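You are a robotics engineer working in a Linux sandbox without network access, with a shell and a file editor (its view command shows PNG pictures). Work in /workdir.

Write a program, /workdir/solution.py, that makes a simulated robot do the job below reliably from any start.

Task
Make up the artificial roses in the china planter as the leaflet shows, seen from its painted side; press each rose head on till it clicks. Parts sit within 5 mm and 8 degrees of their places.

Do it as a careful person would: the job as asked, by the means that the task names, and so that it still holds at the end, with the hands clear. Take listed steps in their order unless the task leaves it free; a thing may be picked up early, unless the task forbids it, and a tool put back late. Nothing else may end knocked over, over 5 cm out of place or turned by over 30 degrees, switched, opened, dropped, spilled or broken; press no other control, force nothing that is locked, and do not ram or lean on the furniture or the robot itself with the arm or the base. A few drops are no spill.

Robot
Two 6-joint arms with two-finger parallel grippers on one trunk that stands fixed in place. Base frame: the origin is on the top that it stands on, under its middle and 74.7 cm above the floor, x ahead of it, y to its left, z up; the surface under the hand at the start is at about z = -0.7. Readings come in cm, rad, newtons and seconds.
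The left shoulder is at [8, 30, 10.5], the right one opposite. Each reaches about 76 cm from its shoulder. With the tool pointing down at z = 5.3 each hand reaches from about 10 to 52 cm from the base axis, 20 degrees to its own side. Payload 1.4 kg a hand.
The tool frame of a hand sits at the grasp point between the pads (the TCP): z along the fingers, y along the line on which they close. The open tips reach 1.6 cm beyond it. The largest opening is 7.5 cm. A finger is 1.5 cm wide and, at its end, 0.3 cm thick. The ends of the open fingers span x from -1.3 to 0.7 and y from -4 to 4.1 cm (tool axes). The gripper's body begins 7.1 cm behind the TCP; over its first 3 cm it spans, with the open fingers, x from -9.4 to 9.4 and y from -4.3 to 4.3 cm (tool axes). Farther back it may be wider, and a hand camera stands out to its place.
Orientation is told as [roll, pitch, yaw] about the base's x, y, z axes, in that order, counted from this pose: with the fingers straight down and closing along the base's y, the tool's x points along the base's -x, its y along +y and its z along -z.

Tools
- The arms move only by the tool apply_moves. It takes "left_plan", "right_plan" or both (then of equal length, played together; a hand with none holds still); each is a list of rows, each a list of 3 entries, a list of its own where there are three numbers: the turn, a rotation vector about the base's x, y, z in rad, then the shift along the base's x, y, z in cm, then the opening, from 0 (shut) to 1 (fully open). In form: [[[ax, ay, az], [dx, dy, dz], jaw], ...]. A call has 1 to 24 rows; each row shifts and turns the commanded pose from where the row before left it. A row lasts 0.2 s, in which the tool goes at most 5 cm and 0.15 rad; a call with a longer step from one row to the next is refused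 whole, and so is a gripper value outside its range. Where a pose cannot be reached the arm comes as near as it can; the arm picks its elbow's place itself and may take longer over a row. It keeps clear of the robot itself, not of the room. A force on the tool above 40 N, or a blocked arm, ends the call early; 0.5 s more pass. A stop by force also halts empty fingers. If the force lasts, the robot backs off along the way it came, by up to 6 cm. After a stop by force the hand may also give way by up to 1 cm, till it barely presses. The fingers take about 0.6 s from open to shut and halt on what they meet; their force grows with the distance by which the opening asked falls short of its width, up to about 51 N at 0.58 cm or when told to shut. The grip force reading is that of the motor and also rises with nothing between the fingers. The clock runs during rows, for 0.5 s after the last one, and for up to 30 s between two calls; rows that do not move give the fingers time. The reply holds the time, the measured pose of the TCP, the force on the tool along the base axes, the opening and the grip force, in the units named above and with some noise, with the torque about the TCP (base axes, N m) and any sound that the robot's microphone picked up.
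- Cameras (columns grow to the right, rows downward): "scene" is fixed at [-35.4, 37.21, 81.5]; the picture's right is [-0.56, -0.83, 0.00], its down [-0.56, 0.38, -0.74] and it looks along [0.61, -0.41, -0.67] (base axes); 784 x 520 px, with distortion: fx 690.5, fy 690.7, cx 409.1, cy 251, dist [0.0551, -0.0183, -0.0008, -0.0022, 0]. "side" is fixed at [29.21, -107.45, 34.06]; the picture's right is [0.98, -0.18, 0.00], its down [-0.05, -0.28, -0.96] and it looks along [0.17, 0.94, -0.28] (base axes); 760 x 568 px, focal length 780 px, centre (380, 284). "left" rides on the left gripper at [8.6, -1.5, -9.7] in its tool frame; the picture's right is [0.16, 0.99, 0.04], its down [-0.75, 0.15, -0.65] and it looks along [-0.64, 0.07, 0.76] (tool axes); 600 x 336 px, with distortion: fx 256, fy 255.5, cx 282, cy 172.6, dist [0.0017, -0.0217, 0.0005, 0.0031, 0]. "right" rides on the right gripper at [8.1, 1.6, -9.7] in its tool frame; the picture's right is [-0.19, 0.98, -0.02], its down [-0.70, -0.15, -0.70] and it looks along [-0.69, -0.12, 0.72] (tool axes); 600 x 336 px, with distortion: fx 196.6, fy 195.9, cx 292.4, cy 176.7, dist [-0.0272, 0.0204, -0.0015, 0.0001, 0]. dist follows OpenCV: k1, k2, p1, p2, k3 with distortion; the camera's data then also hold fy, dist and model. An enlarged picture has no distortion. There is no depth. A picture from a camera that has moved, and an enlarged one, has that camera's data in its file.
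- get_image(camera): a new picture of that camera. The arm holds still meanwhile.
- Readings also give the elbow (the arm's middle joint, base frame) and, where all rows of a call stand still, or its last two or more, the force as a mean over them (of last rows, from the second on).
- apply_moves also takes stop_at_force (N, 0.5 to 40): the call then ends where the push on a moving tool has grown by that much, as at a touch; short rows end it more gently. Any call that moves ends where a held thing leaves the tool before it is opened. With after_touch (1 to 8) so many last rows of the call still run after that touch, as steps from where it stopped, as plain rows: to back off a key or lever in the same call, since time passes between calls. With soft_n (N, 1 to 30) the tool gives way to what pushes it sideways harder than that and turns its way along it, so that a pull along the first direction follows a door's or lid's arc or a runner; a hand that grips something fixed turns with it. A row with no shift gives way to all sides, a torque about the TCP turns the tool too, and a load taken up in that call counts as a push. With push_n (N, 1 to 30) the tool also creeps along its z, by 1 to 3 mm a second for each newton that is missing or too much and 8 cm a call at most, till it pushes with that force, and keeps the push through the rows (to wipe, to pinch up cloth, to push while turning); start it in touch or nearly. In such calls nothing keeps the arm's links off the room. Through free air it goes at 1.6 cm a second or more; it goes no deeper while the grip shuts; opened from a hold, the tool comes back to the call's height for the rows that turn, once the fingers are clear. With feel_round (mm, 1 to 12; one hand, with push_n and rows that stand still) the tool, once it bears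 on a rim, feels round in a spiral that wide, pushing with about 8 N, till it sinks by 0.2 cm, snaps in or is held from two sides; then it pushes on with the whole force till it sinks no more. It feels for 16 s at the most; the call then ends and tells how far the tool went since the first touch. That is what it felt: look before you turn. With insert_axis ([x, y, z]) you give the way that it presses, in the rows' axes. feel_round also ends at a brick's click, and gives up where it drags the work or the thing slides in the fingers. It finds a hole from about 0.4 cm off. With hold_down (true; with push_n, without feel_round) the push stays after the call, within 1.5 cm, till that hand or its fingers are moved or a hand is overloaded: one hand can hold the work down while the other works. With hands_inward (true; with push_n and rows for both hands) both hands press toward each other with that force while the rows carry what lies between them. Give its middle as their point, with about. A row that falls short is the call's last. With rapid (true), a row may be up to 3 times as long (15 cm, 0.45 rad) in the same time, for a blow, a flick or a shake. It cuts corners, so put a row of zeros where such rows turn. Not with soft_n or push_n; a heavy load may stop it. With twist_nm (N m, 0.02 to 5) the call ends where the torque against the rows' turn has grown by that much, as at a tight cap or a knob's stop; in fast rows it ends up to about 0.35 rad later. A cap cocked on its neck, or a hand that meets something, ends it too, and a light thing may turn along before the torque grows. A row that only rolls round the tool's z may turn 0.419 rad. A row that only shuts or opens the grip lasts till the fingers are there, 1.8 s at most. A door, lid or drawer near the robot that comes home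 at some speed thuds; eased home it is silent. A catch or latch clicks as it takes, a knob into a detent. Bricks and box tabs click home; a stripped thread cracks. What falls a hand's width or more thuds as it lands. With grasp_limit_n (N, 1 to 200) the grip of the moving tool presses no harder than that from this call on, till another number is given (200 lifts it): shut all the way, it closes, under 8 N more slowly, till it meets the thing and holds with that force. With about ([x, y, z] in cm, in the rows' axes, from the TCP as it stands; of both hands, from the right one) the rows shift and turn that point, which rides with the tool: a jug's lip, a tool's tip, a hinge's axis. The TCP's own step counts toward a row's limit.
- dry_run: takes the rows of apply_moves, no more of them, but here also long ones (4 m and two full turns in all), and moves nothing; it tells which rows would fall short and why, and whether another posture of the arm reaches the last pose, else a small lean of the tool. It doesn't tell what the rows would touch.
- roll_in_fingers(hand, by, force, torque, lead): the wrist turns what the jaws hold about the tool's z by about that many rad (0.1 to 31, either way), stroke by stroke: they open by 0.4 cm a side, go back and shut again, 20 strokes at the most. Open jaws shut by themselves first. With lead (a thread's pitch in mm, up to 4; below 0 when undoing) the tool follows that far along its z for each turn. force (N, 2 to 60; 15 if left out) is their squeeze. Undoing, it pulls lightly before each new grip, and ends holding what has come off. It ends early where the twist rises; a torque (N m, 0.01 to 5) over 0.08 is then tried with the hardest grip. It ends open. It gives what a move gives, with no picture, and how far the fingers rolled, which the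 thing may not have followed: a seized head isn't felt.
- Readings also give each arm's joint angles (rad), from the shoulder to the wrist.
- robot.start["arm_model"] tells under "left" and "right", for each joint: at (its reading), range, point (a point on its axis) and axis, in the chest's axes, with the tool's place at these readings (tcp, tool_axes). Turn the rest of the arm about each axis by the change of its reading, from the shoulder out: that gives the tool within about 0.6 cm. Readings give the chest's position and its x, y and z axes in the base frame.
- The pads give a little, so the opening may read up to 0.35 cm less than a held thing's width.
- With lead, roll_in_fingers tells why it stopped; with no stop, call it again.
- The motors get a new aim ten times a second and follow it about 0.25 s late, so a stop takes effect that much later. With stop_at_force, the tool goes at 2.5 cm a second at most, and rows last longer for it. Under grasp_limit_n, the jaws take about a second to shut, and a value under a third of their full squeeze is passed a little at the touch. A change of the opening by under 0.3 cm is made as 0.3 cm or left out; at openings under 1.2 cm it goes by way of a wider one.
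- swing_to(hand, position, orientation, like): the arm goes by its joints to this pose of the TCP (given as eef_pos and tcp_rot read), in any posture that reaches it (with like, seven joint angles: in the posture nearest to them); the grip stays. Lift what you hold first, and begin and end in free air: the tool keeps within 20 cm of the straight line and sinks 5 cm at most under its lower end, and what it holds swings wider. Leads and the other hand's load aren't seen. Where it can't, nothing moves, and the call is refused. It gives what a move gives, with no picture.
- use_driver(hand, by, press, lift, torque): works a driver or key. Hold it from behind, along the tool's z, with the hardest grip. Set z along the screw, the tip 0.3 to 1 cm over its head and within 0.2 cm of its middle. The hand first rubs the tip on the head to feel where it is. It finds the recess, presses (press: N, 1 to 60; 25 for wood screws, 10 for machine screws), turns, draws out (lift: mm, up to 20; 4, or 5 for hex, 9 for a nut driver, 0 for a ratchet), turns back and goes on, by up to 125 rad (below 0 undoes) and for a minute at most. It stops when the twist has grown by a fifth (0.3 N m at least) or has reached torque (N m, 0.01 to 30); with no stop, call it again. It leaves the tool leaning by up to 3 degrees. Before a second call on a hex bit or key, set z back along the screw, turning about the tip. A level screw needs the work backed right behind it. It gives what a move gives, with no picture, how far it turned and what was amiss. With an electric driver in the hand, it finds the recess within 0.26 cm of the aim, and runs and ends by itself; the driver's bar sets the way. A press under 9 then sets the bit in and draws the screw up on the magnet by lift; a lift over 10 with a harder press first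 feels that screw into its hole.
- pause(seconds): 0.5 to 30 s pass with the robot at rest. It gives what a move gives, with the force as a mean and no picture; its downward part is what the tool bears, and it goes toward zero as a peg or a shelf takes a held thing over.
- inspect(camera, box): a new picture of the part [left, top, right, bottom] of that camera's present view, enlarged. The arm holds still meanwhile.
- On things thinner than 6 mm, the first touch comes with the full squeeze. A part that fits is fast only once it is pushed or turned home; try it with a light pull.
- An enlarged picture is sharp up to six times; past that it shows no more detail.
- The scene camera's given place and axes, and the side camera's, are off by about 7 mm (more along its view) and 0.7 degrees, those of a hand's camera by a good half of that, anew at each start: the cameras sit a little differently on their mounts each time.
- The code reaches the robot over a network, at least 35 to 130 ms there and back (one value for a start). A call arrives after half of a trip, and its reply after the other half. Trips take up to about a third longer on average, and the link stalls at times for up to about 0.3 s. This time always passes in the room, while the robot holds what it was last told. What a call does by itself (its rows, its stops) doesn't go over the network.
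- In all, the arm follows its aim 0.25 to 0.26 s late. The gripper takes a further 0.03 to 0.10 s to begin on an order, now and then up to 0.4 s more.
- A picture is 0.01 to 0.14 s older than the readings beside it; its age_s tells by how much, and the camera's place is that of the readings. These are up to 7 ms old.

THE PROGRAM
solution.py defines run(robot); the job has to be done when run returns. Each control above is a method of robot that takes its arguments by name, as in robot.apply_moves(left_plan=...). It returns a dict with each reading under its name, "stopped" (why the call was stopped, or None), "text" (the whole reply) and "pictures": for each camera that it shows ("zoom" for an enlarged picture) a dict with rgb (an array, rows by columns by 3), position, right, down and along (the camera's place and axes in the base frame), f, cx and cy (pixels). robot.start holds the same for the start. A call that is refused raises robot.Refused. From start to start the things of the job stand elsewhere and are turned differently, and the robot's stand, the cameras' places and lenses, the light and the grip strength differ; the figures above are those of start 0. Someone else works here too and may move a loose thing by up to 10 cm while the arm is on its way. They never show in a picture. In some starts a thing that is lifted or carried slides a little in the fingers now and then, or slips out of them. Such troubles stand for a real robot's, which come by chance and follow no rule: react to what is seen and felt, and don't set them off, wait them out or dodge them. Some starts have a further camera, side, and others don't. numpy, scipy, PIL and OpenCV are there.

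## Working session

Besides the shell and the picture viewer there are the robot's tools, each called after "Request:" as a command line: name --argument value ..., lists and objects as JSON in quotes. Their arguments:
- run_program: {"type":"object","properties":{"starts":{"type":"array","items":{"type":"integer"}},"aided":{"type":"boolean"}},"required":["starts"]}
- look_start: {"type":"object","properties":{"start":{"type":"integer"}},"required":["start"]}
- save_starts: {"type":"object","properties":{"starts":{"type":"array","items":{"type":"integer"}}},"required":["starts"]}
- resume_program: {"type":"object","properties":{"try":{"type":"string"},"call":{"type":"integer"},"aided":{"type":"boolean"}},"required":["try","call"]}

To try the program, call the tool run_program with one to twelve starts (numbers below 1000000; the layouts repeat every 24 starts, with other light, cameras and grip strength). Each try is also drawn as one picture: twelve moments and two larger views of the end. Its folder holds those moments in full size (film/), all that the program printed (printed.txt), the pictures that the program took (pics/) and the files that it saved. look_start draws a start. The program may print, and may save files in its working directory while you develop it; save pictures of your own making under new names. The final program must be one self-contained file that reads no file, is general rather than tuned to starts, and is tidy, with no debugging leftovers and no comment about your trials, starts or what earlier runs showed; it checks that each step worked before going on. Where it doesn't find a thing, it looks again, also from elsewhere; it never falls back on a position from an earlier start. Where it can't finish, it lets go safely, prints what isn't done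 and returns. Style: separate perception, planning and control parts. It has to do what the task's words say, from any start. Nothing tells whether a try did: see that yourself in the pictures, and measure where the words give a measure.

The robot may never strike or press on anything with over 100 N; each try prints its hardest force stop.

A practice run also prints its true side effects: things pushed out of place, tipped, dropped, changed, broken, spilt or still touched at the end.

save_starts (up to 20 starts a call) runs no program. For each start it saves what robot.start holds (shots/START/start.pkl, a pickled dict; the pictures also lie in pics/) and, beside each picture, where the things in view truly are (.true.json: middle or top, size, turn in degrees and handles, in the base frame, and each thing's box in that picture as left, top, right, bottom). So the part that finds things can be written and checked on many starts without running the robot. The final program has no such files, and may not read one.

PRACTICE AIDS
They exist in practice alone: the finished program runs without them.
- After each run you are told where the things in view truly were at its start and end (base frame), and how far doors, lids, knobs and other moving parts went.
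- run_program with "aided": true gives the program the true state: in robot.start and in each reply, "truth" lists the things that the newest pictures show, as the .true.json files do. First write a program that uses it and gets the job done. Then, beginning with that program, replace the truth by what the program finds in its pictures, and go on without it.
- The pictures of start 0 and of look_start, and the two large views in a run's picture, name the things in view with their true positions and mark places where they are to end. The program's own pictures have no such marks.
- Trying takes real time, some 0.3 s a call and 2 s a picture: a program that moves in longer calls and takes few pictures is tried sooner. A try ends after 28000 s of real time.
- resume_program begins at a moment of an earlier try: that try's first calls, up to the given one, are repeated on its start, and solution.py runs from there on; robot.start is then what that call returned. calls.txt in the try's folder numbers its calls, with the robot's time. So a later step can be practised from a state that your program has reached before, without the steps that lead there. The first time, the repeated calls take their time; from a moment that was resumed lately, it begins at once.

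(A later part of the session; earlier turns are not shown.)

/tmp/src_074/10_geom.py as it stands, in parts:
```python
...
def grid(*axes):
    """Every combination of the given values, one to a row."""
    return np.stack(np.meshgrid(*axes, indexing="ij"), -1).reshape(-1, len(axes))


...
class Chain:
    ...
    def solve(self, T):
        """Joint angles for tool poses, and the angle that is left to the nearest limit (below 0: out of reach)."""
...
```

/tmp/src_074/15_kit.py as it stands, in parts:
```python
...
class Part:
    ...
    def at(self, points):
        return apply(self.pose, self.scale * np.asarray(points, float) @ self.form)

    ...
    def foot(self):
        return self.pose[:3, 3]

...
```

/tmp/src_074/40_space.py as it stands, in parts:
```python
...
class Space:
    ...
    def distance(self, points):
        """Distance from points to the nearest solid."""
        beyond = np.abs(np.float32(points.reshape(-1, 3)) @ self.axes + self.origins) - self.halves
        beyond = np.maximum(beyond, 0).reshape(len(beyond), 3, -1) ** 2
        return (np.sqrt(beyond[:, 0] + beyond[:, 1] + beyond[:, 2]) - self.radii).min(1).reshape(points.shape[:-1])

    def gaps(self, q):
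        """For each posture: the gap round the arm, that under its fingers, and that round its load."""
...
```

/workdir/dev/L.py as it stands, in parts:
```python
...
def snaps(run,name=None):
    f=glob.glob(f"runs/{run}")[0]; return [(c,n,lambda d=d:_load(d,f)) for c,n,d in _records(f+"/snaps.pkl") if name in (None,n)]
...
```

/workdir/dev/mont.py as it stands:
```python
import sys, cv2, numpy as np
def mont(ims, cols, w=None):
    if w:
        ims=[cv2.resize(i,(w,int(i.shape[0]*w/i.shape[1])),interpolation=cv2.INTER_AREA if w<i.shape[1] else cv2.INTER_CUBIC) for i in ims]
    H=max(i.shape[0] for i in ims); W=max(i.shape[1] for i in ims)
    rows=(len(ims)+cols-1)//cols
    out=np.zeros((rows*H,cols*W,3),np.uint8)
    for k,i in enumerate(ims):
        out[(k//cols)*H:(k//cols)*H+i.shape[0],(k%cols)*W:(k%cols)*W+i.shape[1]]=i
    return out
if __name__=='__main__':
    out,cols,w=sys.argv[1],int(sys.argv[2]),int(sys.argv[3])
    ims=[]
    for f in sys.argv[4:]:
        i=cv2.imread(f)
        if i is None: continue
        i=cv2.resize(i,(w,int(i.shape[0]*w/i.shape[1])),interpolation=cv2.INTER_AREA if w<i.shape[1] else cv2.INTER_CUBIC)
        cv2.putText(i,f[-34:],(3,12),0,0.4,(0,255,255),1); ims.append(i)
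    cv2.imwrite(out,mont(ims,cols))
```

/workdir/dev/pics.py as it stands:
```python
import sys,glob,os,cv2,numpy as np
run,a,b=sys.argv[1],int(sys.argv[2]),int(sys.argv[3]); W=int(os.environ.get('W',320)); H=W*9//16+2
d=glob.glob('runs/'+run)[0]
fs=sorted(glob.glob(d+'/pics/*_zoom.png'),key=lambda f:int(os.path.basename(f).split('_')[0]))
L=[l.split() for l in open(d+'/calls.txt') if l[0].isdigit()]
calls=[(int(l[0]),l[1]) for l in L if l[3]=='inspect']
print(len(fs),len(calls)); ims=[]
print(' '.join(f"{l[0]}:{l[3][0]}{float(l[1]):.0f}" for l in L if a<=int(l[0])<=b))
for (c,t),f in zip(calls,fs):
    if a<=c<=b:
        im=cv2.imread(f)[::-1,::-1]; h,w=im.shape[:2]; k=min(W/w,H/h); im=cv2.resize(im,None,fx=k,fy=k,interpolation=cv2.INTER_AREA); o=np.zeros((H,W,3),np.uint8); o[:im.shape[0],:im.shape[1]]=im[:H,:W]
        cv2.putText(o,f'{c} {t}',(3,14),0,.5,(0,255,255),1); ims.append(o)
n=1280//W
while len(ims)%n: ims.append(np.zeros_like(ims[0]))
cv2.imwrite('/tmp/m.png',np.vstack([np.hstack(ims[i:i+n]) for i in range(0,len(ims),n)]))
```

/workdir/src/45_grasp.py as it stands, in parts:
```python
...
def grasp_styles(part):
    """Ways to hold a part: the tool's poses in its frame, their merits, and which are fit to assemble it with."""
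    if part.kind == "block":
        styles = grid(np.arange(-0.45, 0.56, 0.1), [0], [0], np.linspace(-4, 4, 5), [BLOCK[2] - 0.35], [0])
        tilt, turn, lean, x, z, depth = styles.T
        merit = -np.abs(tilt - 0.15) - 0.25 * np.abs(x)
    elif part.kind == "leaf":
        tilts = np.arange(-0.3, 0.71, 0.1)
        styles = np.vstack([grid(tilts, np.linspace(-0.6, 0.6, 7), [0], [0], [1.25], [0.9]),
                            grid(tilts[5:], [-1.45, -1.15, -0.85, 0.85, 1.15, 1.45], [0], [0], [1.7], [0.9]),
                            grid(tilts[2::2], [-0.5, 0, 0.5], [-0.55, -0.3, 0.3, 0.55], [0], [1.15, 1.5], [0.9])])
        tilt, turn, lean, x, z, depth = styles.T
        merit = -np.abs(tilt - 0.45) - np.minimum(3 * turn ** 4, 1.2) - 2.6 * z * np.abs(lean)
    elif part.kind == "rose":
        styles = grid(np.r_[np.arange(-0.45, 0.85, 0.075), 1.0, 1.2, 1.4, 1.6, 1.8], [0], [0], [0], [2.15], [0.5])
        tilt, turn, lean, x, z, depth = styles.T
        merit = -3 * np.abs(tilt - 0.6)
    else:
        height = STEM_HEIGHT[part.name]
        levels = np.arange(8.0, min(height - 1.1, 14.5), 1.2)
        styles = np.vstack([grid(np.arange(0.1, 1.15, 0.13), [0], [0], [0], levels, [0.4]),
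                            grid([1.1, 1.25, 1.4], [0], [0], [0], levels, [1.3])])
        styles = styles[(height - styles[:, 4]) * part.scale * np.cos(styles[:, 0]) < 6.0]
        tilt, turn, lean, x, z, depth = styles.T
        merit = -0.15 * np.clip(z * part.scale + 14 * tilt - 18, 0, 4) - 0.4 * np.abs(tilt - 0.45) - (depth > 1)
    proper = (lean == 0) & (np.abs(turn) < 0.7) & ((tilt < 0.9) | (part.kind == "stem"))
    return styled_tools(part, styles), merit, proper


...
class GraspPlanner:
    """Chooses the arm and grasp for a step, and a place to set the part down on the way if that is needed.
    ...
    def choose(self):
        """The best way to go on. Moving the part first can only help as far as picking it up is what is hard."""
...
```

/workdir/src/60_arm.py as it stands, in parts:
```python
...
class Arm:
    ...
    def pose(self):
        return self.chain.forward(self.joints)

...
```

```bash
cd /workdir && cat src/40_space.py && cat dev/L.py
```

```text
# =============================================================================================
# Planning
# =============================================================================================

FINGER_COUNT = 2 * len(FINGER_BALLS)
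LINK_COUNT = len(UPPER_ARM_BALLS) + len(FOREARM_BALLS)
JOINT_LEVER = np.array([45.0, 40.0, 35.0, 25.0, 20.0, 14.0])     # cm that the hand travels for a rad
TRAVEL_MARGIN = 2.5


class Space:
    """The room that one arm has: solids, a floor, the rest of the robot, and what the hand carries."""

    def __init__(self, arm, solids, floor, others, opening, load=None):
        self.chain, self.mount, self.failures = arm.chain, arm.mount, arm.failures
        self.floor, self.others = floor, others
        self.opening, self.load = opening, np.zeros((0, 4)) if load is None else load
        frames = inverse(np.array([place for place, _, _ in solids]))
        self.axes = np.float32(frames[:, :3, :3].transpose(2, 1, 0).reshape(3, -1))
        self.origins = np.float32(frames[:, :3, 3].T.ravel())
        self.halves = np.float32([half for _, half, _ in solids]).T.ravel()
        self.radii = np.float32([radius for _, _, radius in solids])

    def distance(self, points):
        """Distance from points to the nearest solid."""
        beyond = np.abs(np.float32(points.reshape(-1, 3)) @ self.axes + self.origins) - self.halves
        beyond = np.maximum(beyond, 0).reshape(len(beyond), 3, -1) ** 2
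        return (np.sqrt(beyond[:, 0] + beyond[:, 1] + beyond[:, 2]) - self.radii).min(1).reshape(points.shape[:-1])

    def gaps(self, q):
        """For each posture: the gap round the arm, that under its fingers, and that round its load."""
        links = self.chain.links(q)
        centres, radii = arm_balls(links, self.opening, self.mount)
        gap, height = self.distance(centres) - radii, centres[..., 2] - radii - self.floor
        height[:, :len(UPPER_ARM_BALLS)] = gap[:, :2] = np.inf
        gap = np.minimum(gap, self.robot_gap(centres, radii, LINK_COUNT))
        arm = np.minimum(gap.min(1), height[:, :-FINGER_COUNT].min(1) - BOARD_HEIGHT)
        load = np.full(len(q), np.inf)
        if len(self.load):
            points, radii = apply(links[-1], self.load[:, :3]), self.load[:, 3]
            both = np.concatenate([centres[:, :LINK_COUNT], points], 1)
            own = self.robot_gap(both, np.r_[np.zeros(LINK_COUNT), radii], LINK_COUNT)[:, LINK_COUNT:]
            above = points[..., 2] - self.floor - BOARD_HEIGHT
            load = np.minimum(np.minimum(self.distance(points), above) - radii, own).min(1)
        return arm, height[:, -FINGER_COUNT:].min(1), load

    def robot_gap(self, centres, radii, first):
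        """Gap to the mast and the other arm and, from ball number first on, to this arm's foot and upper arm."""
        out, up = length(centres[..., :2]), centres[..., 2]
        gap = np.min([np.hypot(np.maximum(out - radius, 0), np.maximum(up - top, 0)) for radius, top in MAST], axis=0)
        if len(self.others):
            apart = cdist(centres.reshape(-1, 3), self.others[:, :3]) - self.others[:, 3] - 1.0
            gap = np.minimum(gap, apart.min(1).reshape(gap.shape))
        hand = centres[:, first:]
        foot = length(np.maximum(np.abs(hand - self.chain.foot * [1, 1, 0]) - [2.2, 9.0, 3.5], 0)) - 3.0
        shoulder, bone = centres[:, :1], centres[:, len(UPPER_ARM_BALLS) - 1, None] - centres[:, :1]
        along = np.clip(((hand - shoulder) * bone).sum(-1, keepdims=True) / UPPER_ARM ** 2, 0, 1)
        gap[:, first:] = np.minimum(gap[:, first:], np.minimum(foot, length(hand - shoulder - along * bone) - 4.6))
        return gap - radii

    def clearance(self, q):
        arm, under, load = self.gaps(np.atleast_2d(q))
        return np.min([arm, under - BOARD_HEIGHT, load], axis=0)


def travel(a, b):
    return length((a - b) * JOINT_LEVER)


def plan_path(space, start, goal):
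    """Joint waypoints from start to goal that keep clear, by less than the usual margin if need be, or None."""
    paths = (search_path(space, start, goal, share * TRAVEL_MARGIN) for share in (1, 1, 1, 0.8, 0.8, 0.6, 0.6))
    return next(filter(None, paths), None)


def search_path(space, start, goal, margin):
    """Looks for a path through random postures. The margin that it keeps tapers off at tight ends."""
    ends = np.array([start, goal])
    tools, tight = space.chain.forward(ends), np.minimum(space.clearance(ends), margin)

    def fits(q):
        away = np.stack([travel(q, start), travel(q, goal)], 1)
        needed = np.minimum((tight - 0.25 + 0.13 * np.maximum(away - 2, 0)).min(1), margin)
        return (space.clearance(q) >= needed) & (space.chain.is_usual(q, -0.05) | (away.min(1) < 10))

    def passes(a, b):
        q = np.linspace(a, b, 3 + int(travel(a, b) / 1.5))
        return fits(q[2::5]).all() and fits(q).all()

    if passes(start, goal):
        return [goal]
    nodes, verdicts = ends, {}
    for count in (12, 40, 120):
        shifts = RANDOM.normal([0, 0, 7], [5, 5, 5], (count, 2, 3)) * RANDOM.uniform(0.3, 1.5, (count, 2, 1))
        raised = space.chain.solve(shifted(tools, shifts))[0].reshape(-1, 6)
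        between = start + RANDOM.uniform(-0.1, 1.1, (2 * count, 1)) * (goal - start)
        between += RANDOM.normal([0, -0.45, 0, 0, 0, 0], [0.15, 0.35, 0.3, 0.3, 0.2, 0.2], between.shape)
        fresh = np.clip(np.vstack([raised, between]), space.chain.low + 0.1, space.chain.high - 0.06)
        fresh = fresh[space.chain.is_usual(fresh, 0.05)]
        nodes = np.vstack([nodes, fresh[fits(fresh)]])
        costs = travel(nodes[:, None], nodes[None]) + 10.0
        for (i, j), good in verdicts.items():
            costs[i, j] = costs[j, i] = costs[i, j] * good
        for _ in range(100 + 8 * count):
            before, route = dijkstra(costs, indices=0, return_predecessors=True)[1], [1]
            if before[1] < 0:
                break
            while route[0] != 0:
                route.insert(0, before[route[0]])
            for i, j in zip(route, route[1:]):
                if (i, j) not in verdicts:
                    verdicts[i, j] = passes(nodes[i], nodes[j])
                if not verdicts[i, j]:
                    costs[i, j] = costs[j, i] = 0
                    break
            else:
                return list(nodes[route[1:]])
    return None


def postures_facing(arm, eyes, points, opening, share=1.0, sway=0.45):
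    """Random postures with the camera at the eyes and the points in its picture, clear of the fingers."""
    toward = points.mean(0) - eyes
    count, axis = len(eyes), arm.mount[:3, 2]
    tilt = np.arctan2(length(toward[:, :2]), -toward[:, 2]) - math.atan2(-axis[0], axis[2])
    R = tool_rotation(bearing(toward) + RANDOM.normal(0, sway, count), tilt + RANDOM.uniform(-0.25, 0.6, count))
    R = R @ rot_z(RANDOM.normal(0, 0.6 * sway, count))
    tools = pose(R, eyes - R @ arm.mount[:3, 3])
    q, room = arm.chain.solve(tools)
    kept = np.flatnonzero((room > 0.08) & (np.abs(q[:, 4]) < 1.0))
    local = apply(inverse(tools[kept]), points).reshape(-1, 3)
    lens = View(arm.lens, arm.mount, None, PALM_BALLS, finger_wedges(np.eye(4), opening))
    kept = kept[lens.shows(local, 12).reshape(len(kept), len(points)).mean(1) >= share]
    return kept, q[kept]


def plan_calibration(space, arm, sheet, count):
    """Postures that show the leaflet and tell the most about the arm's errors, in a short tour."""
    points = apply(sheet, SHEET_POINTS)
    eyes = RANDOM.uniform([5, -15, space.floor + 3], [45, 50, 60], (6000, 3)) * [1, SIDE[arm.hand], 1]
    eyes = eyes[angle_between(points.mean(0) - eyes, sheet[:3, 2]) < 0.95]
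    q = postures_facing(arm, eyes, points, space.opening, 0.75, 0.8)[1][:600]
    q = q[space.clearance(q) > TRAVEL_MARGIN]
    effects = []
    for posture in q:
        links = arm.chain.links(posture)
        camera = links[-1] @ arm.mount
        R, lever = camera[:3, :3], points.mean(0) - camera[:3, 3]
        mount = np.block([[np.cross(R.T, lever).T * 0.007, R * 0.4], [R * 0.007, np.zeros((3, 3))]])
        effect = np.c_[jacobian(links, points.mean(0)) * 0.03, mount, np.diag([1, 1, 1, 0.02, 0.02, 0.02])]
        effects.append(effect / np.repeat([0.08, 0.002], 3)[:, None])
    effects, known, chosen = np.array(effects), np.eye(18), []
    for _ in range(min(count, len(q))):
        gain = np.linalg.slogdet(np.eye(6) + effects @ np.linalg.inv(known) @ effects.transpose(0, 2, 1))[1]
        gain[chosen] = -1
        chosen.append(int(gain.argmax()))
        known = known + effects[chosen[-1]].T @ effects[chosen[-1]]
    return tour(arm.joints, q[chosen])


def tour(start, postures):
    left, order = list(postures), [start]
    while left:
        order.append(left.pop(int(np.argmin(travel(np.array(left), order[-1])))))
    return order[1:]


def plan_survey(spaces, arms, cells, wedges, count):
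    """High postures for both arms from which every cell is seen well, from several sides."""
    options = []
    for arm, space in zip(arms, spaces):
        q = RANDOM.uniform([-1.9, -1.0, 0.6, 0.2, -0.7, -1.9], [1.9, 0.7, 2.0, 1.45, 0.7, 1.9], (900, 6))
        tools = arm.chain.forward(q)
        cameras = tools @ arm.mount
        good = ((cameras[:, 2, 2] < -0.3) & (cameras[:, 2, 3] < space.floor + 26)
                & (np.abs(tools[:, :2, 3]) < 58).all(1) & arm.chain.is_usual(q, 0.08))
        good[good] = space.clearance(q[good]) > TRAVEL_MARGIN
        for posture, tool, camera in zip(q[good], tools[good], cameras[good]):
            palm = np.c_[apply(tool, PALM_BALLS[:, :3]), PALM_BALLS[:, 3]]
            view = View(arm.lens, camera, None, np.vstack([STAND_BALLS, palm]), finger_wedges(tool, space.opening))
            rays = cells - view.eye
            worth = view.shows(cells, 10, wedges) * np.clip(1.7 - length(rays) / 55, 0, 1) * -unit(rays)[:, 2]
            options.append((arm, posture, worth, unit(rays)))
    covered, chosen = np.zeros(len(cells)), []
    novelty = np.array([worth for _, _, worth, _ in options])
    for _ in range(count):
        best = int((np.exp(-covered) - np.exp(-covered - novelty)).sum(1).argmax())
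        covered, chosen = covered + novelty[best], chosen + [options[best]]
        for row, (_, _, _, rays) in zip(novelty, options):
            row *= np.where(options[best][2] > 0.2, np.clip(length(rays - options[best][3]) / 0.4, 0.2, 1), 1)
    return [tour(arm.joints, [posture for owner, posture, _, _ in chosen if owner is arm]) for arm in arms]


def plan_watch(space, arm, points, screens, things, beside, elevation):
    """A posture from which the arm's camera sees the points, from another side than the eyes beside do.

    elevation is the range of angles at which it may look down. Screens and things must not stand in
    front of the points, and things had better not stand behind them. Gives the posture's merit too.
    """
    middle, count = points.mean(0), 12000
    up, away = RANDOM.uniform(*elevation, count), RANDOM.uniform(11 + length(points - middle).max(), 65, count)
    rays = heading(RANDOM.uniform(-math.pi, math.pi, count)) * np.cos(up)[:, None] + np.sin(up)[:, None] * UP
    eyes, merit = middle + rays * away[:, None], -np.maximum(away - 22, 0) / 50
    if len(beside):
        apart = np.min([np.abs(np.sin(bearing(rays) - bearing(eye - middle))) for eye in beside], axis=0)
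        merit += 2.0 * np.sqrt(np.minimum(apart, 0.9))
    kept, q = postures_facing(arm, eyes, points, space.opening)
    merit = merit[kept] - travel(q, arm.joints) / 400
    order = np.argsort(-merit)[:500]
    order = order[space.clearance(q[order]) > TRAVEL_MARGIN] if len(order) else order
    if not len(order):
        return -np.inf, None
    eyes = np.repeat(eyes[kept[order]], len(points), axis=0)
    lines = np.tile(points, (len(order), 1)) - eyes
    thing = first_hit(eyes, unit(lines), None, things)
    screen = first_hit(eyes, unit(lines), np.vstack([space.others[:-FINGER_COUNT], STAND_BALLS]), screens)
    hidden = (np.minimum(thing, screen) < length(lines) - 0.3).reshape(len(order), -1).mean(1)
    merit = merit[order] - 2.5 * hidden - np.isfinite(thing).reshape(len(order), -1).mean(1)
    best = np.argmax(merit - 99 * (hidden > 0.7))
    return (merit[best], q[order[best]]) if hidden[best] <= 0.7 else (-np.inf, None)
import sys,pickle,json,glob,os,time
sys.path.insert(0,'/workdir/dev'); os.chdir('/workdir')
from mont import mont
for _f in sorted(glob.glob('/workdir/src/*.py'))+['dev/hook.py']: exec(compile(open(_f).read(),_f,'exec'))
def note(*a): print(*[round(float(v),2) if isinstance(v,(float,np.floating)) else v for v in a])
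def snaps(run,name=None):
    f=glob.glob(f"runs/{run}")[0]; return [(c,n,lambda d=d:_load(d,f)) for c,n,d in _records(f+"/snaps.pkl") if name in (None,n)]
def unpack(d):
    v=View.__new__(View); v.maps={}; v.__dict__.update(d); v.rgb=cv2.imdecode(d['rgb'],1); return v
def loadlog(run):
    D=pickle.load(open(f'runs/{run}/log.pkl','rb')); D['views']=[unpack(d) for d in D['views']]
    D['close']=[(t,[unpack(d) for d in V]) for t,V in D.get('close',[])]
    S,size=D['sheet']; Lv=pose(rot_between(S[:3,2],sheet_pose(np.zeros(3),bearing(S[:3,2]))[:3,2])); D['sheet']=Lv@S,size
    for v in D['views']+[v for t,V in D['close'] for v in V]:
        v.camera=Lv@v.camera; v.balls=np.c_[apply(Lv,v.balls[:,:3]),v.balls[:,3]]; v.wedges=[np.c_[apply(Lv,w[:,:3]),w[:,3]] for w in v.wedges]
    return D
def save(ims,cols,f='/tmp/m.png'): cv2.imwrite(f,mont([np.ascontiguousarray(i[...,::-1]) for i in ims],cols))
def truth(s):
    th={}
    for f in glob.glob(f'shots/{s}/pics/*.true.json'):
        for t in json.load(open(f))['things']: th[(t['name'],tuple(t['centre']))]=t
    return list(th.values())
def draw(v,parts,col=(255,0,255),im=None):
    im=v.rgb.copy() if im is None else im
    for p in parts:
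        P=p.at(p.shape.edges(apply(inverse(p.pose),v.eye)/p.scale)[0]); P=P[v.shows(P,0,p.wedges())]
        for u in v.project(P): cv2.circle(im,tuple(int(k) for k in np.round(u*8)),7,col,-1,cv2.LINE_AA,3)
        if p.kind=='rose': cv2.polylines(im,[cv2.convexHull(v.project(p.at(revolved(*PETALS))).astype(np.int32))],True,col,1)
    return im
```

```bash
cd /workdir && grep -n -E "white|TROUBLE" runs/079_start320/notes.txt | cut -c1-240 | head -40; W=400 python3 dev/pics.py 079_start320 900 936
```

```text
9:[187|23|102] white rose [0.59, 0.25, 0.21] [1.08]
34:[430|62|194]   place white rose 1.34 0.99 [34.92 -7.49 -0.69] [-0.01 -0.02  1.  ] 1.0
35:[433|62|196] colours 0.02 ['yellow', 'red', 'white', 'pink', 'blue']
36:[436|63|198] colours 0.02 ['yellow', 'red', 'white', 'pink', 'blue']
77:[588|77|296] TROUBLE the medium stem slipped out of the fingers
306:[1374|118|893] take white rose -0.95 right tilt 0.6 [-0.2  -0.2   2.41] [34.92 -7.49 -0.69] None
307:[1381|118|898]   place white rose 1.36 0.95 [34.97 -7.43 -0.55] [-0.01 -0.02  1.  ] 1.0
312:[1392|118|908] TROUBLE the white rose slipped out of the fingers
313:[1396|119|913]   place white rose -0.0 0.0 [ 44.98 -10.16  -1.04] [-0.43  0.15  0.89] 0.0
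314:[1419|119|932] white rose [0.36, 0.17, 0.1] [0.68]
315:[1419|120|932] white rose [0.32, 0.18, 0.1] [0.61]
316:[1420|120|932] white rose [0.36, 0.24, 0.09] [0.61, 0.58]
317:[1426|121|936]   place white rose 1.05 0.93 [42.21 -7.81  1.53] [-1.   -0.    0.04] 1.0
318:[1430|125|936] TROUBLE no hand can get at the white rose
319:[1438|126|942]   place white rose 1.19 0.97 [42.25 -7.81  1.54] [-1.    0.    0.04] 1.0
321:[1451|134|946] TROUBLE no hand can get at the white rose
322:[1459|135|952]   place white rose 1.24 0.89 [42.2  -7.79  1.5 ] [-1.    0.01  0.04] 1.0
323:[1463|139|952] TROUBLE no hand can get at the white rose
324:[1471|140|958]   place white rose 1.17 0.94 [42.25 -7.83  1.54] [-1.    0.04  0.03] 1.0
326:[1483|147|962] TROUBLE no hand can get at the white rose
327:[1493|148|968]   place white rose 1.37 0.96 [42.24 -7.91  1.62] [-1.    0.06  0.  ] 1.0
328:[1497|152|968] TROUBLE no hand can get at the white rose
329:[1504|153|974]   place white rose 1.21 0.9 [42.22 -7.92  1.66] [-1.    0.05  0.  ] 1.0
331:[1516|160|978] TROUBLE no hand can get at the white rose
332:[1525|161|984]   place white rose 1.25 0.94 [42.27 -7.93  1.65] [-1.    0.06  0.  ] 1.0
333:[1528|165|984] TROUBLE no hand can get at the white rose
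334:[1536|166|990]   place white rose 1.19 1.0 [42.24 -7.87  1.64] [-1.    0.04  0.01] 1.0
336:[1549|173|994] TROUBLE no hand can get at the white rose
337:[1559|174|1000]   place white rose 1.29 0.93 [42.27 -7.94  1.63] [-1.    0.06 -0.  ] 1.0
338:[1562|178|1000] TROUBLE no hand can get at the white rose
339:[1570|179|1006]   place white rose 1.2 0.83 [42.27 -7.94  1.63] [-1.    0.06  0.  ] 1.0
341:[1585|186|1011] TROUBLE no hand can get at the white rose
342:[1596|187|1017]   place white rose 1.09 0.99 [42.38 -7.96  1.61] [-1.    0.04  0.  ] 1.0
343:[1599|190|1017] TROUBLE no hand can get at the white rose
294 294
900:a1394 901:a1395 902:a1396 903:a1400 904:a1402 905:a1403 906:a1406 907:s1406 908:s1407 909:s1408 910:s1409 911:a1410 912:a1412 913:a1413 914:a1418 915:a1422 916:i1422 917:i1422 918:a1427 919:a1431 920:i1431 921:a1436 922:a1437 923:i1438 924:a1440 925:i1440 926:i1440 927:a1444 928:i1444 929:a1448 930:i1448 931:a1454 932:a1455 933:a1461 934:i1461 935:a1463 936:i1463
```

```bash
cd /workdir && cat > /tmp/t1.py <<'E'
exec(open('dev/L.py').read())
S=snaps('079_start320','fetch')
print([c for c,n,f in S])
c,n,f=S[-11]
job,args=f()[:2] if isinstance(f(),tuple) else (f(),None)
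print(c,type(job),args)
E
python3 /tmp/t1.py; cat dev/hook.py; cat src/12_body.py; sed -n 1,120p src/65_station.py
```

```text
[198, 235, 283, 332, 372, 415, 463, 508, 560, 594, 624, 652, 717, 767, 809, 852, 893, 936, 946, 952, 962, 968, 978, 984, 994, 1000, 1011, 1017]
936 <class '__main__.Job'> <__main__.Step object at 0x7f808a3aae50>


import weakref, resource, pickle, time, io, traceback
np.set_printoptions(precision=2, suppress=True, linewidth=220)
_T0 = time.time(); TRUTH = []; _PICS = {}
def note(*a):
    print(f"[{time.time()-_T0:.0f}|{time.process_time():.0f}|{Spy.calls}]", *[round(float(v), 2) if isinstance(v, (float, np.floating)) else v for v in a], file=open("notes.txt", "a"))
DRIFT = {}
def note_drift(seen, drifts, pivot):
    for row in seen:
        for p, d in zip(row, drifts):
            if p: DRIFT[p.view.camera.tobytes()] = d
class Spy:
    calls = 0
    def __init__(s, r): s.r = r; s.start = r.start; s.Refused = r.Refused; s.eat("start", {}, r.start)
    def eat(s, name, k, reply):
        with open("calls.pkl", "ab") as f: pickle.dump((Spy.calls, name, k, {a: b for a, b in reply.items() if a not in ("pictures", "text")}), f)
        reply.pop("truth", None)
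        for p in (reply.get("pictures") or {}).values():
            if name == "inspect": p["rgb"] = np.ascontiguousarray(p["rgb"]); _PICS[id(p["rgb"])] = Spy.calls, weakref.finalize(p["rgb"], _PICS.pop, id(p["rgb"]), None)
        if reply.get("stopped") or reply.get("heard"): note("  !!", name, reply.get("stopped"), reply.get("heard"))
    def __getattr__(s, name):
        def call(**k):
            try: reply = getattr(s.r, name)(**k)
            except s.Refused as e: note("  !! REFUSED", name, k.get("hand"), str(e)[:150]); raise
            Spy.calls += 1; s.eat(name, k, reply); return reply
        return call
class _P(pickle.Pickler):
    def persistent_id(s, o):
        if isinstance(o, Spy): return ("robot", 0)
        if isinstance(o, type) and globals().get(o.__name__) is o: return ("class", o.__name__)
        if isinstance(o, Shape): return ("shape", next(n for n, x in SHAPES.items() if x is o))
        if isinstance(o, np.ndarray) and o.ndim == 3 and o.dtype == np.uint8: return ("pic", (_PICS[id(o)][0] if id(o) in _PICS else -1, o.shape))
@functools.cache
def _files(folder):
    import glob
    files = sorted(glob.glob(folder + "/pics/*_zoom.png"), key=lambda f: int(f.split("/")[-1].split("_")[0]))
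    calls = [r[0] for r in _records(folder + "/calls.pkl") if r[1] == "inspect"]
    return dict(zip(calls[::-1], files[::-1]))
def _load(data, folder, robot=None):
    class U(pickle.Unpickler):
        def persistent_load(s, p):
            if p[0] == "pic":
                im = cv2.imread(_files(folder)[p[1][0]]) if p[1][0] >= 0 else None
                return np.zeros(p[1][1], np.uint8) if im is None else np.ascontiguousarray(im[..., ::-1])
            return robot if p[0] == "robot" else globals()[p[1]] if p[0] == "class" else SHAPES[p[1]]
    import zlib
    return U(io.BytesIO(zlib.decompress(data))).load()
def _records(path):
    with open(path, "rb") as f:
        while True:
            try: yield pickle.load(f)
            except (EOFError, pickle.UnpicklingError): return
def _snap(cls, name):
    plain = getattr(cls, name)
    def wrapped(*a, **k):
        import zlib
        b = io.BytesIO(); _P(b).dump(a)
        with open("snaps.pkl", "ab") as f: pickle.dump((Spy.calls, name, zlib.compress(b.getvalue(), 1)), f)
        return plain(*a, **k)
    setattr(cls, name, wrapped)
def true_part(t):
    n = t["name"].replace("china ", "").replace("stem block", "block").replace("flower ", "").replace(" pair", "").replace(" head", "")
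    if n not in SHAPES: return None
    sh = SHAPES[n]; ext = np.ptp(sh.corners, axis=0)
    sc = t["size"][2] / (2 * sh.bulk[0]) if "stem" in n else max(t["size"][:2]) / {"planter": 26.5, "block": 25.1, "leaf": 11.1}.get(n, 4.7)
    R = rot_z(np.radians(t["yaw"] + 90 * (n == "leaf")))
    p = Part(n, pose(R, np.array(t["centre"]) - UP * t["size"][2] / 2), sc); p.t = t; return p
Arm.failures = []; Arm.adrift = False; Arm.__getattr__ = lambda s, n: s.grip if n == "first_grip" else object.__getattribute__(s, n)
RESUME = None
KIT = ("planter", "block", *STEM_ROW, "leaf", *[c + " rose" for c in ROSE_COLOURS])
_run = run
def run(robot):
    for c, n in ((Inspector, "fit"), (Inspector, "fit_joint"), (Job, "take_step"), (Job, "fetch"), (Survey, "find_kit"), (Survey, "find"), (Fitter, "carry"), (Job, "finish")): _snap(c, n)
    robot = Spy(robot)
    try:
        if RESUME:
            folder = "/workdir/runs/" + RESUME[0]
            job = _load([r for r in _records(folder + "/snaps.pkl") if r[0] == RESUME[1] and r[1] in ("take_step", "finish", "fetch")][0][2], folder, robot)[0]
            job.steps = job.steps[:RESUME[2]]
            try: job.assemble(); job.review()
            except Trouble as t: print("gave up", t)
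            job.finish()
        else: _run(robot)
    except Exception:
        note(traceback.format_exc()); print(traceback.format_exc()[-700:])
    note("END", resource.getrusage(resource.RUSAGE_SELF).ru_maxrss // 1024, "MB")


# ---- The robot's shape: balls (x, y, z, radius) on its links, and the fingers as wedges ----

UPPER_ARM_BALLS = np.linspace([0, 0, 0, 4.8], [0, 0, 26.4, 4.8], 6)
FOREARM_BALLS = np.linspace([-5.8, 0, 1.4, 4.8], [0, 0, 25.2, 4.5], 6)
WRIST_BALLS = np.array([[-7, 0, 7.4, 5.2], [0, 0, 3.5, 4.0]])
PALM_BALLS = np.vstack([np.linspace([-4.4, 0, -17, 3.8], [-4.4, 0, -10, 3.8], 3), [[-8.3, 0, -9.8, 2.1]],
                        grid([-8, -4.4, -0.8], [-2.9, 0, 2.9], [-6.9], [2.2])])
FINGER_BALLS = np.array([[0.4, 0.1, 1.3, 0.32], [-0.4, 0.1, 1.3, 0.32], [0.3, 0.2, 0.4, 0.42],
                         [-1.2, 0.2, 0.4, 0.42], [0.1, 0.4, -0.9, 0.6], [-1.2, 0.4, -0.9, 0.6],
                         [-2.4, 0.4, -0.9, 0.6], [-0.1, 0.7, -2.4, 0.85], [-2, 0.7, -2.4, 0.85],
                         [-3.8, 0.7, -2.4, 0.85], [-0.5, 1.3, -4.2, 1.4], [-3, 1.3, -4.2, 1.4],
                         [-5.6, 1.3, -4.4, 1.4], [-1, 1.5, -6, 1.7], [-4.4, 1.5, -6, 1.7], [-8, 1.5, -6, 1.7]])
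FINGER_SIDES = [[0, -1, 0, 0.1], [1, 0, 0, 0.85], [-1, 0, 1, 2.4]]         # inside: n . p <= d
FINGER_WEDGES = np.array([FINGER_SIDES + [[0, 0, 1, 1.75], [0, 0, -1, 1.6], [0, 1, 0.19, 0.7]],
                          FINGER_SIDES + [[0, 0, 1, -1.6], [0, 0, -1, 7.0], [0, 1, 0.46, 0.3]]])
MAST = ((5.0, 6.0), (3.9, 9.5), (2.5, 99.0))                                # radius, top
STAND_BALLS = np.vstack([np.linspace([0, 0, 10, 2.5], [0, 0, 70, 2.5], 16), [[0, 0, 3, 6.5]],
                         grid([6], [-30, 30], [3, 8], [5]), grid([6], [-37, -23, 23, 37], [0], [4.5])])


def arm_balls(links, opening, mount):
    """Centres and radii of the balls that cover an arm; those of the two fingers come last."""
    camera = np.r_[apply(mount, (0, 0, -1.1)), 2.0]
    stalk = np.linspace([0, 0.5 * camera[1], -12.3, 1.2], camera - [1.8, 0, 0.4, 0.8], 4)
    finger = FINGER_BALLS + [0, opening / 2, 0, 0]
    groups = ((1, UPPER_ARM_BALLS), (2, FOREARM_BALLS), (3, WRIST_BALLS),
              (6, np.vstack([PALM_BALLS, camera, stalk, finger, finger * [1, -1, 1, 1]])))
    return (np.concatenate([apply(links[link], balls[:, :3]) for link, balls in groups], -2),
            np.concatenate([balls[:, 3] for _, balls in groups]))


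def finger_wedges(tool, opening):
    """Bounding planes of both fingers, in the frame in which the tool's pose is given."""
    wedges = []
    for side in (1, -1):
        normals = (FINGER_WEDGES[..., :3] * [1, side, 1]) @ tool[:3, :3].T
        reach = FINGER_WEDGES[..., 3] + normals @ apply(tool, (0, side * opening / 2, 0))
        wedges.extend(np.concatenate([normals, reach[..., None]], -1))
    return wedges


def solid_wedge(solid, margin=0.0):
    place, half, _ = solid
    normals = np.vstack([place[:3, :3].T, -place[:3, :3].T])
    return np.c_[normals, np.tile(half, 2) + margin + normals @ place[:3, 3]]


def first_hit(eyes, rays, balls=None, wedges=()):
    """How far each unit ray gets from its eye before it meets a ball or a wedge."""
    eyes, reach = np.atleast_2d(eyes), np.full(len(rays), np.inf)
    if balls is not None and len(balls):
        along = rays @ balls[:, :3].T - (rays * eyes).sum(1, keepdims=True)
        inside = balls[:, 3] ** 2 - cdist(eyes, balls[:, :3], "sqeuclidean") + along ** 2
        entry = along - np.sqrt(np.maximum(inside, 0))
        reach = np.where((inside > 0) & (entry > 1.5), entry, np.inf).min(1)
    for planes in wedges:
        rate = planes[:, :3] @ rays.T + 1e-12
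        crossing = (planes[:, 3:] - planes[:, :3] @ eyes.T) / rate
        entry, leave = np.where(rate < 0, crossing, 0).max(0), np.where(rate > 0, crossing, np.inf).min(0)
        reach = np.where(entry < leave, np.minimum(reach, entry), reach)
    return reach


TALLEST_THING = 20.5


class Station:
    """Both arms and what is known of the table: moves safely, and takes pictures."""

    def __init__(self, robot):
        self.link = Link(robot)
        self.arms = self.link.arms = [Arm(self.link, hand) for hand in SIDE]
        self.fixtures = {"leaflet": (pose(position=(80, 0, 0)), (30, 60, 29), 0.0)}
        self.floor, self.parts, self.bare_spots, self.stem_axes = TALLEST_THING, [], [], []
        cells = grid(np.arange(-4.0, 80, 5), np.arange(-72.0, 74, 5), [2.0])
        self.table = cells[np.min([length((cells - arm.chain.foot)[:, :2]) for arm in self.arms], axis=0) < 72]

    def other(self, arm):
        return self.arms[self.arms[0] is arm]

    @property
    def free_arms(self):
        return [arm for arm in self.arms if not arm.held]

    @property
    def plumb(self):
        """The way that is straight up at the planter, as its bare stems were seen to stand."""
        return unit(np.median(self.stem_axes, axis=0))

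    def leans(self, stem):
        """A stem has some play in its hole: at rest it either stands plumb or leans on the hole's edge."""
        return angle_between(stem.axis, self.plumb) > 0.018

    def space(self, arm, opening=None, without=(), alone=False, extra=()):
        """The room that an arm has: now, or with the other arm parked, or with parts taken away or added."""
        solids = [part.solid() for part in (*self.parts, *extra) if part not in (*without, arm.held)]
        other, load = self.other(arm), None
        if arm.held:
            balls = arm.held.balls()
            load = np.c_[apply(arm.grip, balls[:, :3]), balls[:, 3]]
        others = [other.balls(q)[:-FINGER_COUNT] for q in other.reserved]
        others.append(other.balls(other.parked if alone else None))
        return Space(arm, [*self.fixtures.values(), *solids], self.floor, np.vstack(others),
                     max(arm.width, arm.jaw * FULL_OPENING) if opening is None else opening, load)

    def screens(self):
        """The fingers and fixtures, as wedges that block the sight."""
        return ([wedge for arm in self.arms for wedge in finger_wedges(arm.pose, arm.width)]
                + [solid_wedge(solid) for name, solid in self.fixtures.items() if name != "wall"])

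    def wedges(self, without=()):
        return [wedge for part in self.parts if part not in without for wedge in part.wedges()]

    def view(self, arm, points=None, margin=0.0):
        balls = np.vstack([STAND_BALLS] + [each.balls()[:-FINGER_COUNT] for each in self.arms])
        return View(arm.photograph(points, margin), arm.pose @ arm.mount, arm.hand, balls, self.screens())

    def move(self, arm, q):
        if arm.adrift or arm.read[2] < STRAIGHT_ELBOW:
            arm.reset_aim()
        if travel(q, arm.joints) > 1.5:
            path = plan_path(self.space(arm), arm.joints, q)
            if path is None:
                raise Trouble(f"no free way for the {arm.hand} arm")
            arm.follow(path, 0.7 if arm.held else 1.0)

    def visit(self, arm, postures):
        """Goes to each of the postures that it can get to."""
        for q in postures:
            try:
                self.move(arm, q)
            except Dropped:
                raise
            except Trouble as trouble:
                note("skipped", trouble)
                continue
            yield q

    def park(self, arm):
        self.move(arm, arm.parked)

    def rise(self):
        """Lifts both hands straight up over everything, leaning them no more than the reach demands."""
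        for arm in self.arms:
            start, path = arm.pose, []
            axis = np.cross(unit(start[:3, 3] - arm.chain.foot), UP)
            leans = rot_exp(np.linspace(0, 1, 21)[:, None] * unit(axis)) @ start[:3, :3]
            for height in np.linspace(start[2, 3] + 1, TALLEST_THING + 5, 8):
                q, room = arm.chain.solve(pose(leans, np.r_[start[:2, 3], height]))
                path.append(q[np.argmax(np.minimum(room, 0.05))])
            arm.follow(path, 0.7, smooth=True)
            arm.jaw = 0.0

    def overview(self, cells, count):
        """Pictures of some cells of the table from high up, in tiles."""
        arms = self.free_arms
        for arm in arms:
            self.park(arm)
            arm.jaw = 0.0
        spaces, views = [self.space(arm, 0.0) for arm in arms], []
        for space in spaces:
            space.floor = TALLEST_THING
        wedges = [solid_wedge(self.fixtures["leaflet"]), *(solid_wedge(part.solid()) for part in self.parts[:2])]
        for arm, postures in zip(arms, plan_survey(spaces, arms, cells, wedges, count)):
            for _ in self.visit(arm, postures):
                lens = View(arm.lens, arm.pose @ arm.mount, None, arm.balls())
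                shown = cells[lens.shows(cells, 0, wedges)]
                tiles = (lens.project(shown) > lens.size / 2) @ [1, 2]
                views += [self.view(arm, shown[tiles == tile], 3.0) for tile in range(4) if (tiles == tile).sum() > 3]
            self.park(arm)
        return views

    def look_at(self, points, margin, elevation, beside=(), without=()):
        """Takes the free arm that is better placed for it to where it sees the points. Gives its view, or None."""
        sight = points, self.screens(), self.wedges(without), beside, elevation
        plans = [(*plan_watch(self.space(arm, 0.0), arm, *sight), arm) for arm in self.free_arms]
        for _, q, arm in sorted(plans, key=lambda plan: -plan[0]):
            if q is not None:
                if self.space(arm).clearance(arm.joints)[0] > 1.0:
                    arm.jaw = 0.0
                for _ in self.visit(arm, [q]):
```

```bash
cd /workdir && cat > /tmp/t1.py <<'E'
exec(open('dev/L.py').read())
S=snaps('079_start320','fetch')
job,step=S[-11][2]()
st=job.station
for k,(p,h,r) in st.fixtures.items(): print(k,p,h,r)
P=GraspPlanner(st,step)
part=step.part
print(part.pose, st.floor)
for arm in st.arms:
    sp=P.now[arm]
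    print(arm.hand,'dist of rose centre', sp.distance(part.at((0,0,1.5))[None]), sp.distance(part.foot[None]))
    tools=part.pose@P.every_grasp
    q,room=arm.chain.solve(tools)
    ok=room>-0.035
    print(ok.sum(), len(ok))
    if ok.any():
        gap,under,_=sp.gaps(q[ok])
        g=np.minimum(gap,5*(under+0.35))
        o=np.argsort(-g)[:8]
        for i in o: print(g[i],gap[i],under[i],room[ok][i],tools[ok][i][:3,2],tools[ok][i][:3,1], np.flatnonzero(ok)[i]//24)
E
python3 /tmp/t1.py; grep -n "fixtures" src/*.py
```

```text
leaflet [[-0.55 -0.42  0.72 64.18]
 [-0.84  0.26 -0.48 -4.96]
 [ 0.01 -0.87 -0.5   8.95]
 [ 0.    0.    0.    1.  ]] (np.float64(22.030738651249155), np.float64(15.729039952379258), 9) 0.8
wall [[  0.83   0.55   0.    68.32]
 [ -0.55   0.83   0.   -45.4 ]
 [  0.     0.     1.    -0.  ]
 [  0.     0.     0.     1.  ]] (20, 200, 200) 0.0
rack [[ 0.52 -0.86  0.   53.01]
 [ 0.86  0.52  0.   29.68]
 [ 0.    0.    1.    1.  ]
 [ 0.    0.    0.    1.  ]] [9.98 1.67 1.76] 0.0
[[ 0.04  0.02 -1.   42.21]
 [-0.49  0.87 -0.   -7.81]
 [ 0.87  0.48  0.04  1.53]
 [ 0.    0.    0.    1.  ]] -0.7640036000570787
left dist of rose centre [2.07] [1.04]
200 1128
-3.0607247044609345 -3.0607247044609345 0.49915193883763137 0.7864524203648097 [ 0.88 -0.12 -0.45] [-0.01  0.96 -0.28] 0
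-3.568815290927887 -3.568815290927887 -0.7805318023997581 0.013437656582459656 [ 0.34 -0.67 -0.66] [ 0.03 -0.69  0.72] 19
-3.585908767564792 -3.585908767564792 1.267170889606863 0.6767897807340243 [ 0.88 -0.01 -0.47] [-0.    1.   -0.02] 0
-3.712479043006897 -3.712479043006897 -1.048673911427168 0.05477899033800959 [ 0.15 -0.86 -0.48] [ 0.04 -0.49  0.87] 20
-3.8635470867156982 -3.8635470867156982 -0.16471779219652305 0.8888761207779966 [ 0.89 -0.22 -0.41] [-0.02  0.86 -0.51] 0
-3.868020129677653 -3.868020129677653 -0.6217024719370312 0.3392082759860713 [ 0.89  0.3  -0.35] [0.03 0.72 0.69] 0
-3.9075726977349934 -3.9075726977349934 0.5948377347498355 0.5641698872492376 [ 0.88  0.11 -0.46] [0.01 0.97 0.24] 0
-4.003795629705237 -4.003795629705237 -0.08542598829793935 0.4512067843770706 [ 0.88  0.21 -0.42] [0.02 0.87 0.48] 0
right dist of rose centre [2.07] [1.04]
81 1128
-2.0 -2.0 -0.6217024719370263 0.3460431698792674 [ 0.89  0.3  -0.35] [0.03 0.72 0.69] 0
-2.518227181505563 -2.518227181505563 -0.5929291130861309 0.3252426967346538 [ 0.92  0.26 -0.3 ] [0.03 0.72 0.69] 1
-2.8297860209894816 -2.8297860209894816 -0.0854259882979318 0.4325457554172609 [ 0.88  0.21 -0.42] [0.02 0.87 0.48] 0
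-3.2366552440594205 -3.2366552440594205 -0.5613330589985375 0.2843715622565828 [ 0.95  0.21 -0.25] [0.03 0.72 0.69] 2
-3.7204977533170345 -3.7204977533170345 -0.049988983252678754 0.4000130582768979 [ 0.92  0.18 -0.36] [0.02 0.87 0.48] 1
-3.7231668277925936 -3.7231668277925936 0.5948377347498401 0.5367992059093507 [ 0.88  0.11 -0.46] [0.01 0.97 0.24] 0
-3.9346936070100513 -3.9346936070100513 -0.7205091294130823 0.16974082784345446 [ 0.97  0.16 -0.2 ] [0.03 0.72 0.69] 3
-4.4027086780700655 -4.4027086780700655 1.2671708896068694 0.6484230843382108 [ 0.88 -0.01 -0.47] [-0.    1.   -0.02] 0
src/65_station.py:12:        self.fixtures = {"leaflet": (pose(position=(80, 0, 0)), (30, 60, 29), 0.0)}
src/65_station.py:42:        return Space(arm, [*self.fixtures.values(), *solids], self.floor, np.vstack(others),
src/65_station.py:46:        """The fingers and fixtures, as wedges that block the sight."""
src/65_station.py:48:                + [solid_wedge(solid) for name, solid in self.fixtures.items() if name != "wall"])
src/65_station.py:102:        wedges = [solid_wedge(self.fixtures["leaflet"]), *(solid_wedge(part.solid()) for part in self.parts[:2])]
src/65_station.py:132:        station.fixtures.update(leaflet=leaflet_solid(self.sheet, 1.0, 5.0), wall=wall_solid(self.sheet, []))
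src/65_station.py:209:        station.fixtures.update(leaflet=leaflet_solid(self.sheet, self.size, 0.8),
src/70_inspect.py:28:        station.fixtures.update(rack=rack_solid(rack_round(parts[2:7], station.floor), parts[0].scale),
src/70_inspect.py:60:                    station.fixtures["rack"] = rack_solid(rack_round(found, station.floor), scale)
```

View /tmp/m.png

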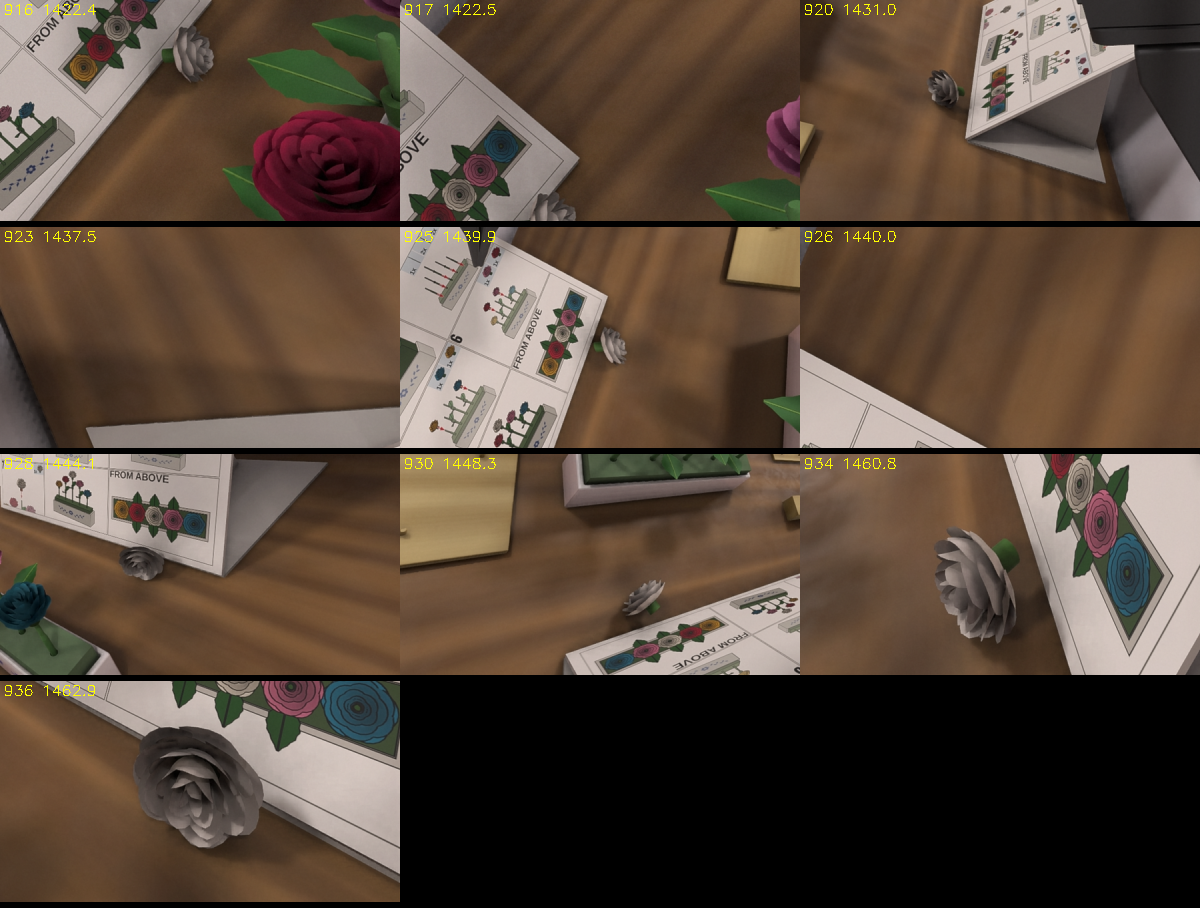

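```bash
cd /workdir && cp -r src /tmp/src_079 && grep -n "FLAT_POSES" -A4 src/15_kit.py | head -30; grep -n "def tool_rotation" -A8 src/10_geom.py; python3 - <<'E'
import re
p='/workdir/src/45_grasp.py'
s=open(p).read()
old="""        styles = grid(np.r_[np.arange(-0.45, 0.85, 0.075), 1.0, 1.2, 1.4, 1.6, 1.8], [0], [0], [0], [2.15], [0.5])
"""
new="""        tilts = np.r_[np.linspace(-1.45, -0.65, 5), np.arange(-0.45, 0.85, 0.075), np.linspace(1.0, 1.8, 5)]
        styles = grid(tilts, [0], [0], [0], [2.15], [0.5])
"""
assert old in s
s=s.replace(old,new)
old='''((tilt < 0.9) | (part.kind == "stem"))'''
new='''((np.abs(tilt - 0.2) < 0.7) | (part.kind == "stem"))'''
assert old in s
s=s.replace(old,new)
open(p,'w').write(s)
E
cat > /tmp/t2.py <<'E'
exec(open('dev/L.py').read())
S=snaps('079_start320','fetch')
job,step=S[-11][2]()
st=job.station; part=step.part
for it in range(4):
    t=time.time()
    P=GraspPlanner(st,step)
    g=P.choose()
    if g.arm is None: print('none'); break
    tool=part.pose@g.tool
    print(round(time.time()-t,1),'merit',g.merit,g.arm.hand,'tilt',np.arctan2(g.tool[2,0],-g.tool[2,2]),'z',tool[:3,2],'y',tool[:3,1],'spot',None if g.spot is None else (g.spot[:3,3],g.spot[:3,2]),'taker',g.taker and g.taker.merit)
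    if g.spot is None or g.taker: break
    part.pose=g.spot
E
python3 /tmp/t2.py
```

```text
122:FLAT_POSES = {"block": [np.eye(3)], "stem": [rot_y(math.pi / 2)], "leaf": [np.eye(3), rot_x(math.pi)],
123-              "rose": [np.eye(3), rot_x(math.pi)]}
124-
125-
126-class Part:
113:def tool_rotation(azimuth, tilt):
114-    """Fingers leaning by tilt from straight down toward azimuth, closing on a level line."""
115-    return rot_z(azimuth) @ rot_y(-tilt) @ TOOL_DOWN
116-
117-
118-def wrist_centre(T):
119-    return apply(T, (-HAND_CRANK, 0, -HAND_LENGTH))
120-
121-
3.6 merit -17.910089774918227 left tilt 1.25 z [ 0.28 -0.26 -0.92] y [-0.01  0.96 -0.28] spot (array([24.29, 23.57, -0.39]), array([-0.36, -0.58,  0.73])) taker None
0.2 merit -1.928486128511825 left tilt -0.6000000000000003 z [ 0.21  0.06 -0.98] y [ 0.92 -0.35  0.18] spot None taker None
```

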